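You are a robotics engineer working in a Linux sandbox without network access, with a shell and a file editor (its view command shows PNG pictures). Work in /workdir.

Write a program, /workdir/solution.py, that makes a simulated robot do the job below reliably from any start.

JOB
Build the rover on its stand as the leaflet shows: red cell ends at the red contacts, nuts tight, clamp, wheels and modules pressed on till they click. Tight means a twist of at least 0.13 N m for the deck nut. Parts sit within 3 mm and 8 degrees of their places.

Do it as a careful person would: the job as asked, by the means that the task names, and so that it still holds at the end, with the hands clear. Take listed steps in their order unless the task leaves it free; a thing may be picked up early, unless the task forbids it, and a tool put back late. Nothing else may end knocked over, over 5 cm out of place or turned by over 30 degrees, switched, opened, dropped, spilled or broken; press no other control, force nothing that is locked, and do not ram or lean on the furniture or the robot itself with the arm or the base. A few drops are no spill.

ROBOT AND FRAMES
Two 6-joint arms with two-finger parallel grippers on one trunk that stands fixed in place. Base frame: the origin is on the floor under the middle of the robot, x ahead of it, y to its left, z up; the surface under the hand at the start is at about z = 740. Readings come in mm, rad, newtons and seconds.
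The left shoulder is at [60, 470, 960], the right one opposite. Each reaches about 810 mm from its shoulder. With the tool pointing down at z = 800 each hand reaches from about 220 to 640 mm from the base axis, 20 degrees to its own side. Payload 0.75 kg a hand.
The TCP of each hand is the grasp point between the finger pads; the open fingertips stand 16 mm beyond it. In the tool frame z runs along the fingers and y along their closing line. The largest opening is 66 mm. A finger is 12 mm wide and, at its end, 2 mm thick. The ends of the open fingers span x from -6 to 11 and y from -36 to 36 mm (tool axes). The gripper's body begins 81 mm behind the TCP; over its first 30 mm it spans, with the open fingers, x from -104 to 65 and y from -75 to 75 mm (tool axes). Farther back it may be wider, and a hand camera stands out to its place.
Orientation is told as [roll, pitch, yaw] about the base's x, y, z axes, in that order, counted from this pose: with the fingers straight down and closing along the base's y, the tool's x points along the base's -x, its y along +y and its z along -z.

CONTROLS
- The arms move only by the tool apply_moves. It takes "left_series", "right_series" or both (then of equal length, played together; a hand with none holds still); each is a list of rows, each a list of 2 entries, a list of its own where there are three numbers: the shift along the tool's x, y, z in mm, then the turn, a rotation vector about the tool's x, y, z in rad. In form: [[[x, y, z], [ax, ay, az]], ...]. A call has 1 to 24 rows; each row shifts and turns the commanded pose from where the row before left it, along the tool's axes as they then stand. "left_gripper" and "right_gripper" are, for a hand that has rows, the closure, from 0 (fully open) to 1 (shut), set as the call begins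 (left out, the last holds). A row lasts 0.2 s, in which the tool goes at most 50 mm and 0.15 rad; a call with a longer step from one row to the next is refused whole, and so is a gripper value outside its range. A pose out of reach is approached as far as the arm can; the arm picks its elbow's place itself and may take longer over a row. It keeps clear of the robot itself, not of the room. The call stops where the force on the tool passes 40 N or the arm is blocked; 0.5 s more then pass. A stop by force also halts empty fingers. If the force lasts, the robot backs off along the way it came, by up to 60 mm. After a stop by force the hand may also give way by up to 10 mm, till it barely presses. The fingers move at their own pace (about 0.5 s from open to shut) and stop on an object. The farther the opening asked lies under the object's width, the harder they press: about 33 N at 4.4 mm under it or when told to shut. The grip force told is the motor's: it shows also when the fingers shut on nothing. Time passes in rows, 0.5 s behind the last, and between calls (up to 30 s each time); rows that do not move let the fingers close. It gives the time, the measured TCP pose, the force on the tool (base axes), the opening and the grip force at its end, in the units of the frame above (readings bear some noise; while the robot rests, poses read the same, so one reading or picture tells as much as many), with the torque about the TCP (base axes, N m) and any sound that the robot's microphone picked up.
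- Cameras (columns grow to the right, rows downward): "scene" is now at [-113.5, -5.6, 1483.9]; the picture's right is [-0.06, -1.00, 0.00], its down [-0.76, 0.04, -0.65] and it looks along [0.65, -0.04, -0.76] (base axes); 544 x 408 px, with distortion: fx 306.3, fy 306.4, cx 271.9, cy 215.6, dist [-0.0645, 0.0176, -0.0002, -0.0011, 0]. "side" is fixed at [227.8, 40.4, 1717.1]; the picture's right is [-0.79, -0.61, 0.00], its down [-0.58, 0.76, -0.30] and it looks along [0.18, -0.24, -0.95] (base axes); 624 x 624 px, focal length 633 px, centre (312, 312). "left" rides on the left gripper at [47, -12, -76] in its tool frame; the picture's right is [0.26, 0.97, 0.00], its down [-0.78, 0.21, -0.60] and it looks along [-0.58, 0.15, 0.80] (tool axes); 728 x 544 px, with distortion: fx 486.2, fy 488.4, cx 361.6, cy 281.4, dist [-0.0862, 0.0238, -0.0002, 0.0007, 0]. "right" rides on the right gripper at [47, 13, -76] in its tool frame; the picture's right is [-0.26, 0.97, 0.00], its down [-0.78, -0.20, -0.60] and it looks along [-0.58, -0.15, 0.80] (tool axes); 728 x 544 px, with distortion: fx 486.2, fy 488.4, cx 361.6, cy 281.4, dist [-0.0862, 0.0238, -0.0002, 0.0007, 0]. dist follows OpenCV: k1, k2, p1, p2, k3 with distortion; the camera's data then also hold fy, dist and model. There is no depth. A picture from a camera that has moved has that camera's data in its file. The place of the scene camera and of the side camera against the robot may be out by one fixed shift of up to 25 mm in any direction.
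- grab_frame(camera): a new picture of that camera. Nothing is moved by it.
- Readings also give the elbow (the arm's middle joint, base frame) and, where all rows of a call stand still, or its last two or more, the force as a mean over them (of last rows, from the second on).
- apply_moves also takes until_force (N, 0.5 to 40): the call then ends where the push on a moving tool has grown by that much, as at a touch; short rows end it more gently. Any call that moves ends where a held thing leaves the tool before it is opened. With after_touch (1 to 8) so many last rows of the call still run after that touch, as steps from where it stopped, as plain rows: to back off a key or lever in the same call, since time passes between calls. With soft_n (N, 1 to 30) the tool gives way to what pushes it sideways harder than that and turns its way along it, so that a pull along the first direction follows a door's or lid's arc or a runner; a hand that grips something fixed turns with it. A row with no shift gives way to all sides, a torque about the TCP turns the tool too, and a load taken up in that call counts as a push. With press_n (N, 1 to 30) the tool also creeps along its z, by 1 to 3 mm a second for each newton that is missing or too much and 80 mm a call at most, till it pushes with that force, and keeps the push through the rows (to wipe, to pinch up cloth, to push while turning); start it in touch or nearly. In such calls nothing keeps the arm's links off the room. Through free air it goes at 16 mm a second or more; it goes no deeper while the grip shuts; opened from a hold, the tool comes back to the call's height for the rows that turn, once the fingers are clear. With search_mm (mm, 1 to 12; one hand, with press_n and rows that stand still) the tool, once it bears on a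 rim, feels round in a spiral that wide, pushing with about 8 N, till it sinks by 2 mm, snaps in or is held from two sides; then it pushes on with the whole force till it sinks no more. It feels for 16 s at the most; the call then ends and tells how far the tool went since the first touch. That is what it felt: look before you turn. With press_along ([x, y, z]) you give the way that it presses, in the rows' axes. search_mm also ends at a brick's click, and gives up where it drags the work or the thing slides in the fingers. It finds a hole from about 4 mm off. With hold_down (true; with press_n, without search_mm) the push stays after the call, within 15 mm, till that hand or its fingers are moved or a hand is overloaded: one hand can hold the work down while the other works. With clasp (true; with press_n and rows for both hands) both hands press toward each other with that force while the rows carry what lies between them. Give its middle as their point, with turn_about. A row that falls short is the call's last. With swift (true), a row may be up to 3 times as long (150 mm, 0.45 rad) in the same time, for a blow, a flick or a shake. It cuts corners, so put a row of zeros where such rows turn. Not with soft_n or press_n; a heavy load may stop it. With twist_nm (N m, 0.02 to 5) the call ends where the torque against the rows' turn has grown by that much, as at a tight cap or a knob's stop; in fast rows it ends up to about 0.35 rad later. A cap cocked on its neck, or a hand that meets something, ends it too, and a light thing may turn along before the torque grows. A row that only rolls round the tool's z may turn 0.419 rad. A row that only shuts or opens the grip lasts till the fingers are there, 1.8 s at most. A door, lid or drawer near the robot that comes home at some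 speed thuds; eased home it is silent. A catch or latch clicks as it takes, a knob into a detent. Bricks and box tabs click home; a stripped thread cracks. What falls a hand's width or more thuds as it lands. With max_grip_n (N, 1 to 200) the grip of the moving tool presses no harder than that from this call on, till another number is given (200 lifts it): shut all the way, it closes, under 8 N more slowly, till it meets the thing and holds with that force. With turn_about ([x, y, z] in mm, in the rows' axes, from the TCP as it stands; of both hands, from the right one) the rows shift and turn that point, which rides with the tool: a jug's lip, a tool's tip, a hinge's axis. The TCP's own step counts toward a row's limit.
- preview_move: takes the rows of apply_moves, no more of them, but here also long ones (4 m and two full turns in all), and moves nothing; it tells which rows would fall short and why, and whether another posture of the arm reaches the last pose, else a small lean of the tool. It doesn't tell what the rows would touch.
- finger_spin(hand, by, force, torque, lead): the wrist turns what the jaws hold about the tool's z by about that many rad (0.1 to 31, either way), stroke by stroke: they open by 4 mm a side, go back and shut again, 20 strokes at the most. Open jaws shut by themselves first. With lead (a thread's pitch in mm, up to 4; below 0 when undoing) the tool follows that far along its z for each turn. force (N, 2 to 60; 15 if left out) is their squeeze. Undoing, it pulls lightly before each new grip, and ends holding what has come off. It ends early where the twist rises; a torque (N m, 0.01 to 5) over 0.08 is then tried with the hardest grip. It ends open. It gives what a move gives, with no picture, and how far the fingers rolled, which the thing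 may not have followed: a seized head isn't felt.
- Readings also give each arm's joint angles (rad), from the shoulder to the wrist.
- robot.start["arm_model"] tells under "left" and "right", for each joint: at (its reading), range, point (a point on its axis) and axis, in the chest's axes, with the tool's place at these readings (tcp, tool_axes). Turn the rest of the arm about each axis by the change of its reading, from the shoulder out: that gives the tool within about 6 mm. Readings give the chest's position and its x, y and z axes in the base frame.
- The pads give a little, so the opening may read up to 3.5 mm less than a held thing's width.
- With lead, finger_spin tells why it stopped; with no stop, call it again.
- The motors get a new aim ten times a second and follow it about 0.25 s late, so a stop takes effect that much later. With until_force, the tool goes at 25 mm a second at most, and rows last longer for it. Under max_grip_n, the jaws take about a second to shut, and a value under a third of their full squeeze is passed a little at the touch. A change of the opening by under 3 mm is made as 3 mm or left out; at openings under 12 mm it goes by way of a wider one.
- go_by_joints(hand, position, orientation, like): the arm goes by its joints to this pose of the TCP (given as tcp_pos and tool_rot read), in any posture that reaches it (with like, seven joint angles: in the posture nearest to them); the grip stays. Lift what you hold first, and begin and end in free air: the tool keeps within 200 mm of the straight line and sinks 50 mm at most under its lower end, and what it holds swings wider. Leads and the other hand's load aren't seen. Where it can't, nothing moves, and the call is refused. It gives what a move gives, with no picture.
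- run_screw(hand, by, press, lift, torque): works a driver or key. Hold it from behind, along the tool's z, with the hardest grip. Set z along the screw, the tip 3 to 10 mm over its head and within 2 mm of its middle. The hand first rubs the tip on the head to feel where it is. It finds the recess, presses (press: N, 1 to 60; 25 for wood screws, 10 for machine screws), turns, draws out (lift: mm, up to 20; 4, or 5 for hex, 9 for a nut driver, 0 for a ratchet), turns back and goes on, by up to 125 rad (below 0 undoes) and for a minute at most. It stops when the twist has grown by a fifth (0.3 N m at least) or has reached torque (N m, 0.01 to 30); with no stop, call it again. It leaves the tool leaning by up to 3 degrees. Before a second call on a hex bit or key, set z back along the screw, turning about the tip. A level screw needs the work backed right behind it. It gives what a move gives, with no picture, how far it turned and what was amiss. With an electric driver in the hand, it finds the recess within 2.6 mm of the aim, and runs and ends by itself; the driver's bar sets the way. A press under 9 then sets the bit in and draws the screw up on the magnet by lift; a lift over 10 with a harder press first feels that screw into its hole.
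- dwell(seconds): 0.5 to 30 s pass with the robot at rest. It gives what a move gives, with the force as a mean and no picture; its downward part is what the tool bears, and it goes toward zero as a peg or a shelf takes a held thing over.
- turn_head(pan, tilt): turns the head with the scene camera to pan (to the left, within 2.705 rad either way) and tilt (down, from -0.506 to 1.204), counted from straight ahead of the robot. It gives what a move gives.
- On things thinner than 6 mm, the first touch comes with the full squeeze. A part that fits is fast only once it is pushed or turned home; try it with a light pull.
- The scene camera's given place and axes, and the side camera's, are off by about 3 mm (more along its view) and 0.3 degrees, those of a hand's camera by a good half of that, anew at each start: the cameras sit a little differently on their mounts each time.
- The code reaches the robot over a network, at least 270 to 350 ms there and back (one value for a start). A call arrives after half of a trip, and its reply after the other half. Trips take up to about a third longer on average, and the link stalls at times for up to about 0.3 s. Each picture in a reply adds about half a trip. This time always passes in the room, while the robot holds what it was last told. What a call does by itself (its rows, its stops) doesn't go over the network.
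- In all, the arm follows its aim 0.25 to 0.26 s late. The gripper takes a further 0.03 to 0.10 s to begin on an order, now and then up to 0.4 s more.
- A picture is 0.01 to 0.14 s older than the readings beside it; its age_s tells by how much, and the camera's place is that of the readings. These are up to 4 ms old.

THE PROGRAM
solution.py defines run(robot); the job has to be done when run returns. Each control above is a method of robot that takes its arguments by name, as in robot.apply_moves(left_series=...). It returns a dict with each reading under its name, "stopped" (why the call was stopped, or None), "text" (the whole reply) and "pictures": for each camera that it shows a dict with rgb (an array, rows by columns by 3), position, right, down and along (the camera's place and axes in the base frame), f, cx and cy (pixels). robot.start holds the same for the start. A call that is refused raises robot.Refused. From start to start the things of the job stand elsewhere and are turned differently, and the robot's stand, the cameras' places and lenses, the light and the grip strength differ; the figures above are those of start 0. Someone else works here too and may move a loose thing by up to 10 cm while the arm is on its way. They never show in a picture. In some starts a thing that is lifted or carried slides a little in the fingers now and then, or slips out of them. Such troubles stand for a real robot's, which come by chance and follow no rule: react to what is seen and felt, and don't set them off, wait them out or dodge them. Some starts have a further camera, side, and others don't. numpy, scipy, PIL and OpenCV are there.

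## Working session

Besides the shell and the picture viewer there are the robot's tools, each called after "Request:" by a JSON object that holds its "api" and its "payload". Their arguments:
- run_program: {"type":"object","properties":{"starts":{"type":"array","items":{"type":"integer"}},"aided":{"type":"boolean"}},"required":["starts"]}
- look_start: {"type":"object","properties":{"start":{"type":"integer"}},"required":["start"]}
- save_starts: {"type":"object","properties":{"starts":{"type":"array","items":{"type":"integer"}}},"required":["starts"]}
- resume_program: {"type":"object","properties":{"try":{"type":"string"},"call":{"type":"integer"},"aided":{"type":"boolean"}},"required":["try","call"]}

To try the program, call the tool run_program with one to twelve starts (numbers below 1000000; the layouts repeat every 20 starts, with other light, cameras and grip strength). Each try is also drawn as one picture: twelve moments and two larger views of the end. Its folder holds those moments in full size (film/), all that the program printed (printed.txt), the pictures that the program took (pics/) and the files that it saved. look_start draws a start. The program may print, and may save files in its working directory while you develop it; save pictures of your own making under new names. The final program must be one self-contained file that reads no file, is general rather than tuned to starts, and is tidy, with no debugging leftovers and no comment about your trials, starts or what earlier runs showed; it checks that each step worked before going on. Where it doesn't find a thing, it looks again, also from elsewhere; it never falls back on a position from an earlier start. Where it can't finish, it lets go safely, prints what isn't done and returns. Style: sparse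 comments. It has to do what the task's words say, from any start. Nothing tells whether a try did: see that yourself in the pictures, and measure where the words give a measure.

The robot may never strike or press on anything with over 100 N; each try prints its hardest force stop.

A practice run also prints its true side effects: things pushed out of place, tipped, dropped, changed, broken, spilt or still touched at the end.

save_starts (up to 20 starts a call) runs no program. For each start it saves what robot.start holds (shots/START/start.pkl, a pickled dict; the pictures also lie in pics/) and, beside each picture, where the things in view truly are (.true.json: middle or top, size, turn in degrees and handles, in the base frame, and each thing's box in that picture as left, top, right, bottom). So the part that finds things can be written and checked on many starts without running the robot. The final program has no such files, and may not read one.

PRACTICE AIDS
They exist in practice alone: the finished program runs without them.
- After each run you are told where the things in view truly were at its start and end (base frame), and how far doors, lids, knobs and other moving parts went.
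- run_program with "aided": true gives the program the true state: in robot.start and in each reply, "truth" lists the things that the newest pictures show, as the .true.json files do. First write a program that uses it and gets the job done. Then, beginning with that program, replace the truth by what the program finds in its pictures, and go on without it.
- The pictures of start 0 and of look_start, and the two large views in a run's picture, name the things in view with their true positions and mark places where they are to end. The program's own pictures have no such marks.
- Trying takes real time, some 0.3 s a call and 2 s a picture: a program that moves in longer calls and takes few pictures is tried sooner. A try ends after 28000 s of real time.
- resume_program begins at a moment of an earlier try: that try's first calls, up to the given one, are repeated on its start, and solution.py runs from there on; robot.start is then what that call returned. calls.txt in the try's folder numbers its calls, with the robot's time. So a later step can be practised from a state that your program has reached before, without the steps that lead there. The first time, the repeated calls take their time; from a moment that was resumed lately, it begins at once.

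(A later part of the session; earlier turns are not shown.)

View /workdir/tmp/m.png

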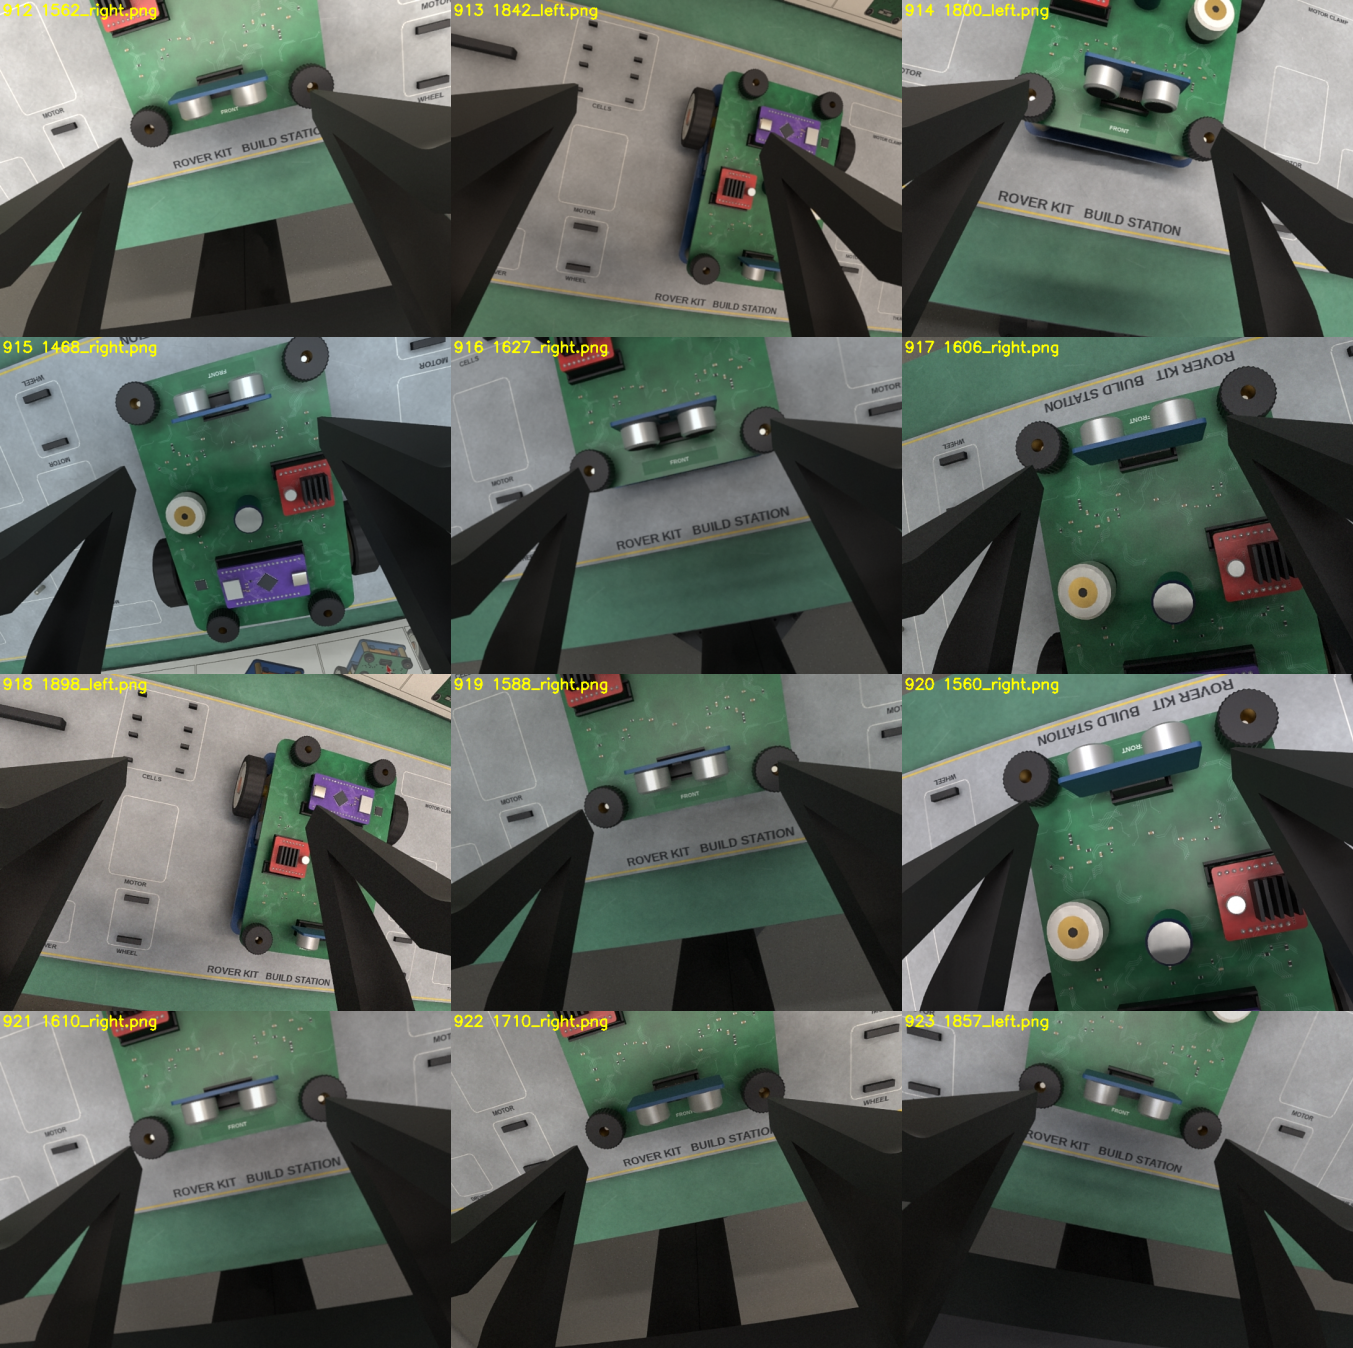

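View /workdir/tmp/m2.png

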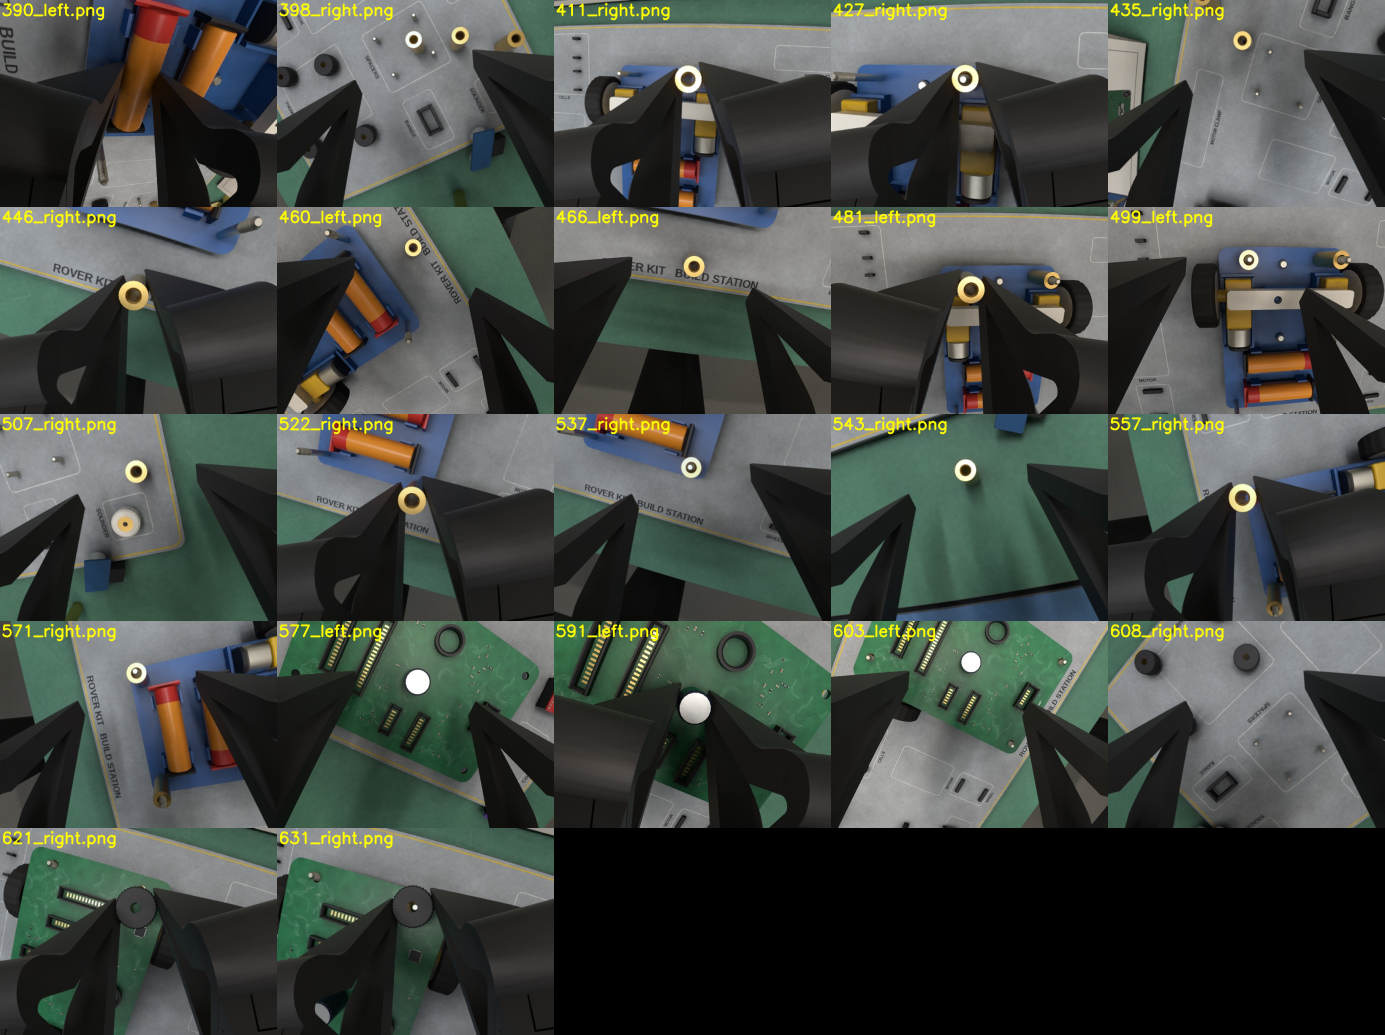

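```bash
cd /workdir && cmp solution.py final_v2.py && echo same && python3 -m py_compile solution.py && echo compiles && wc -l solution.py
```

```text
same
compiles
2561 solution.py
```

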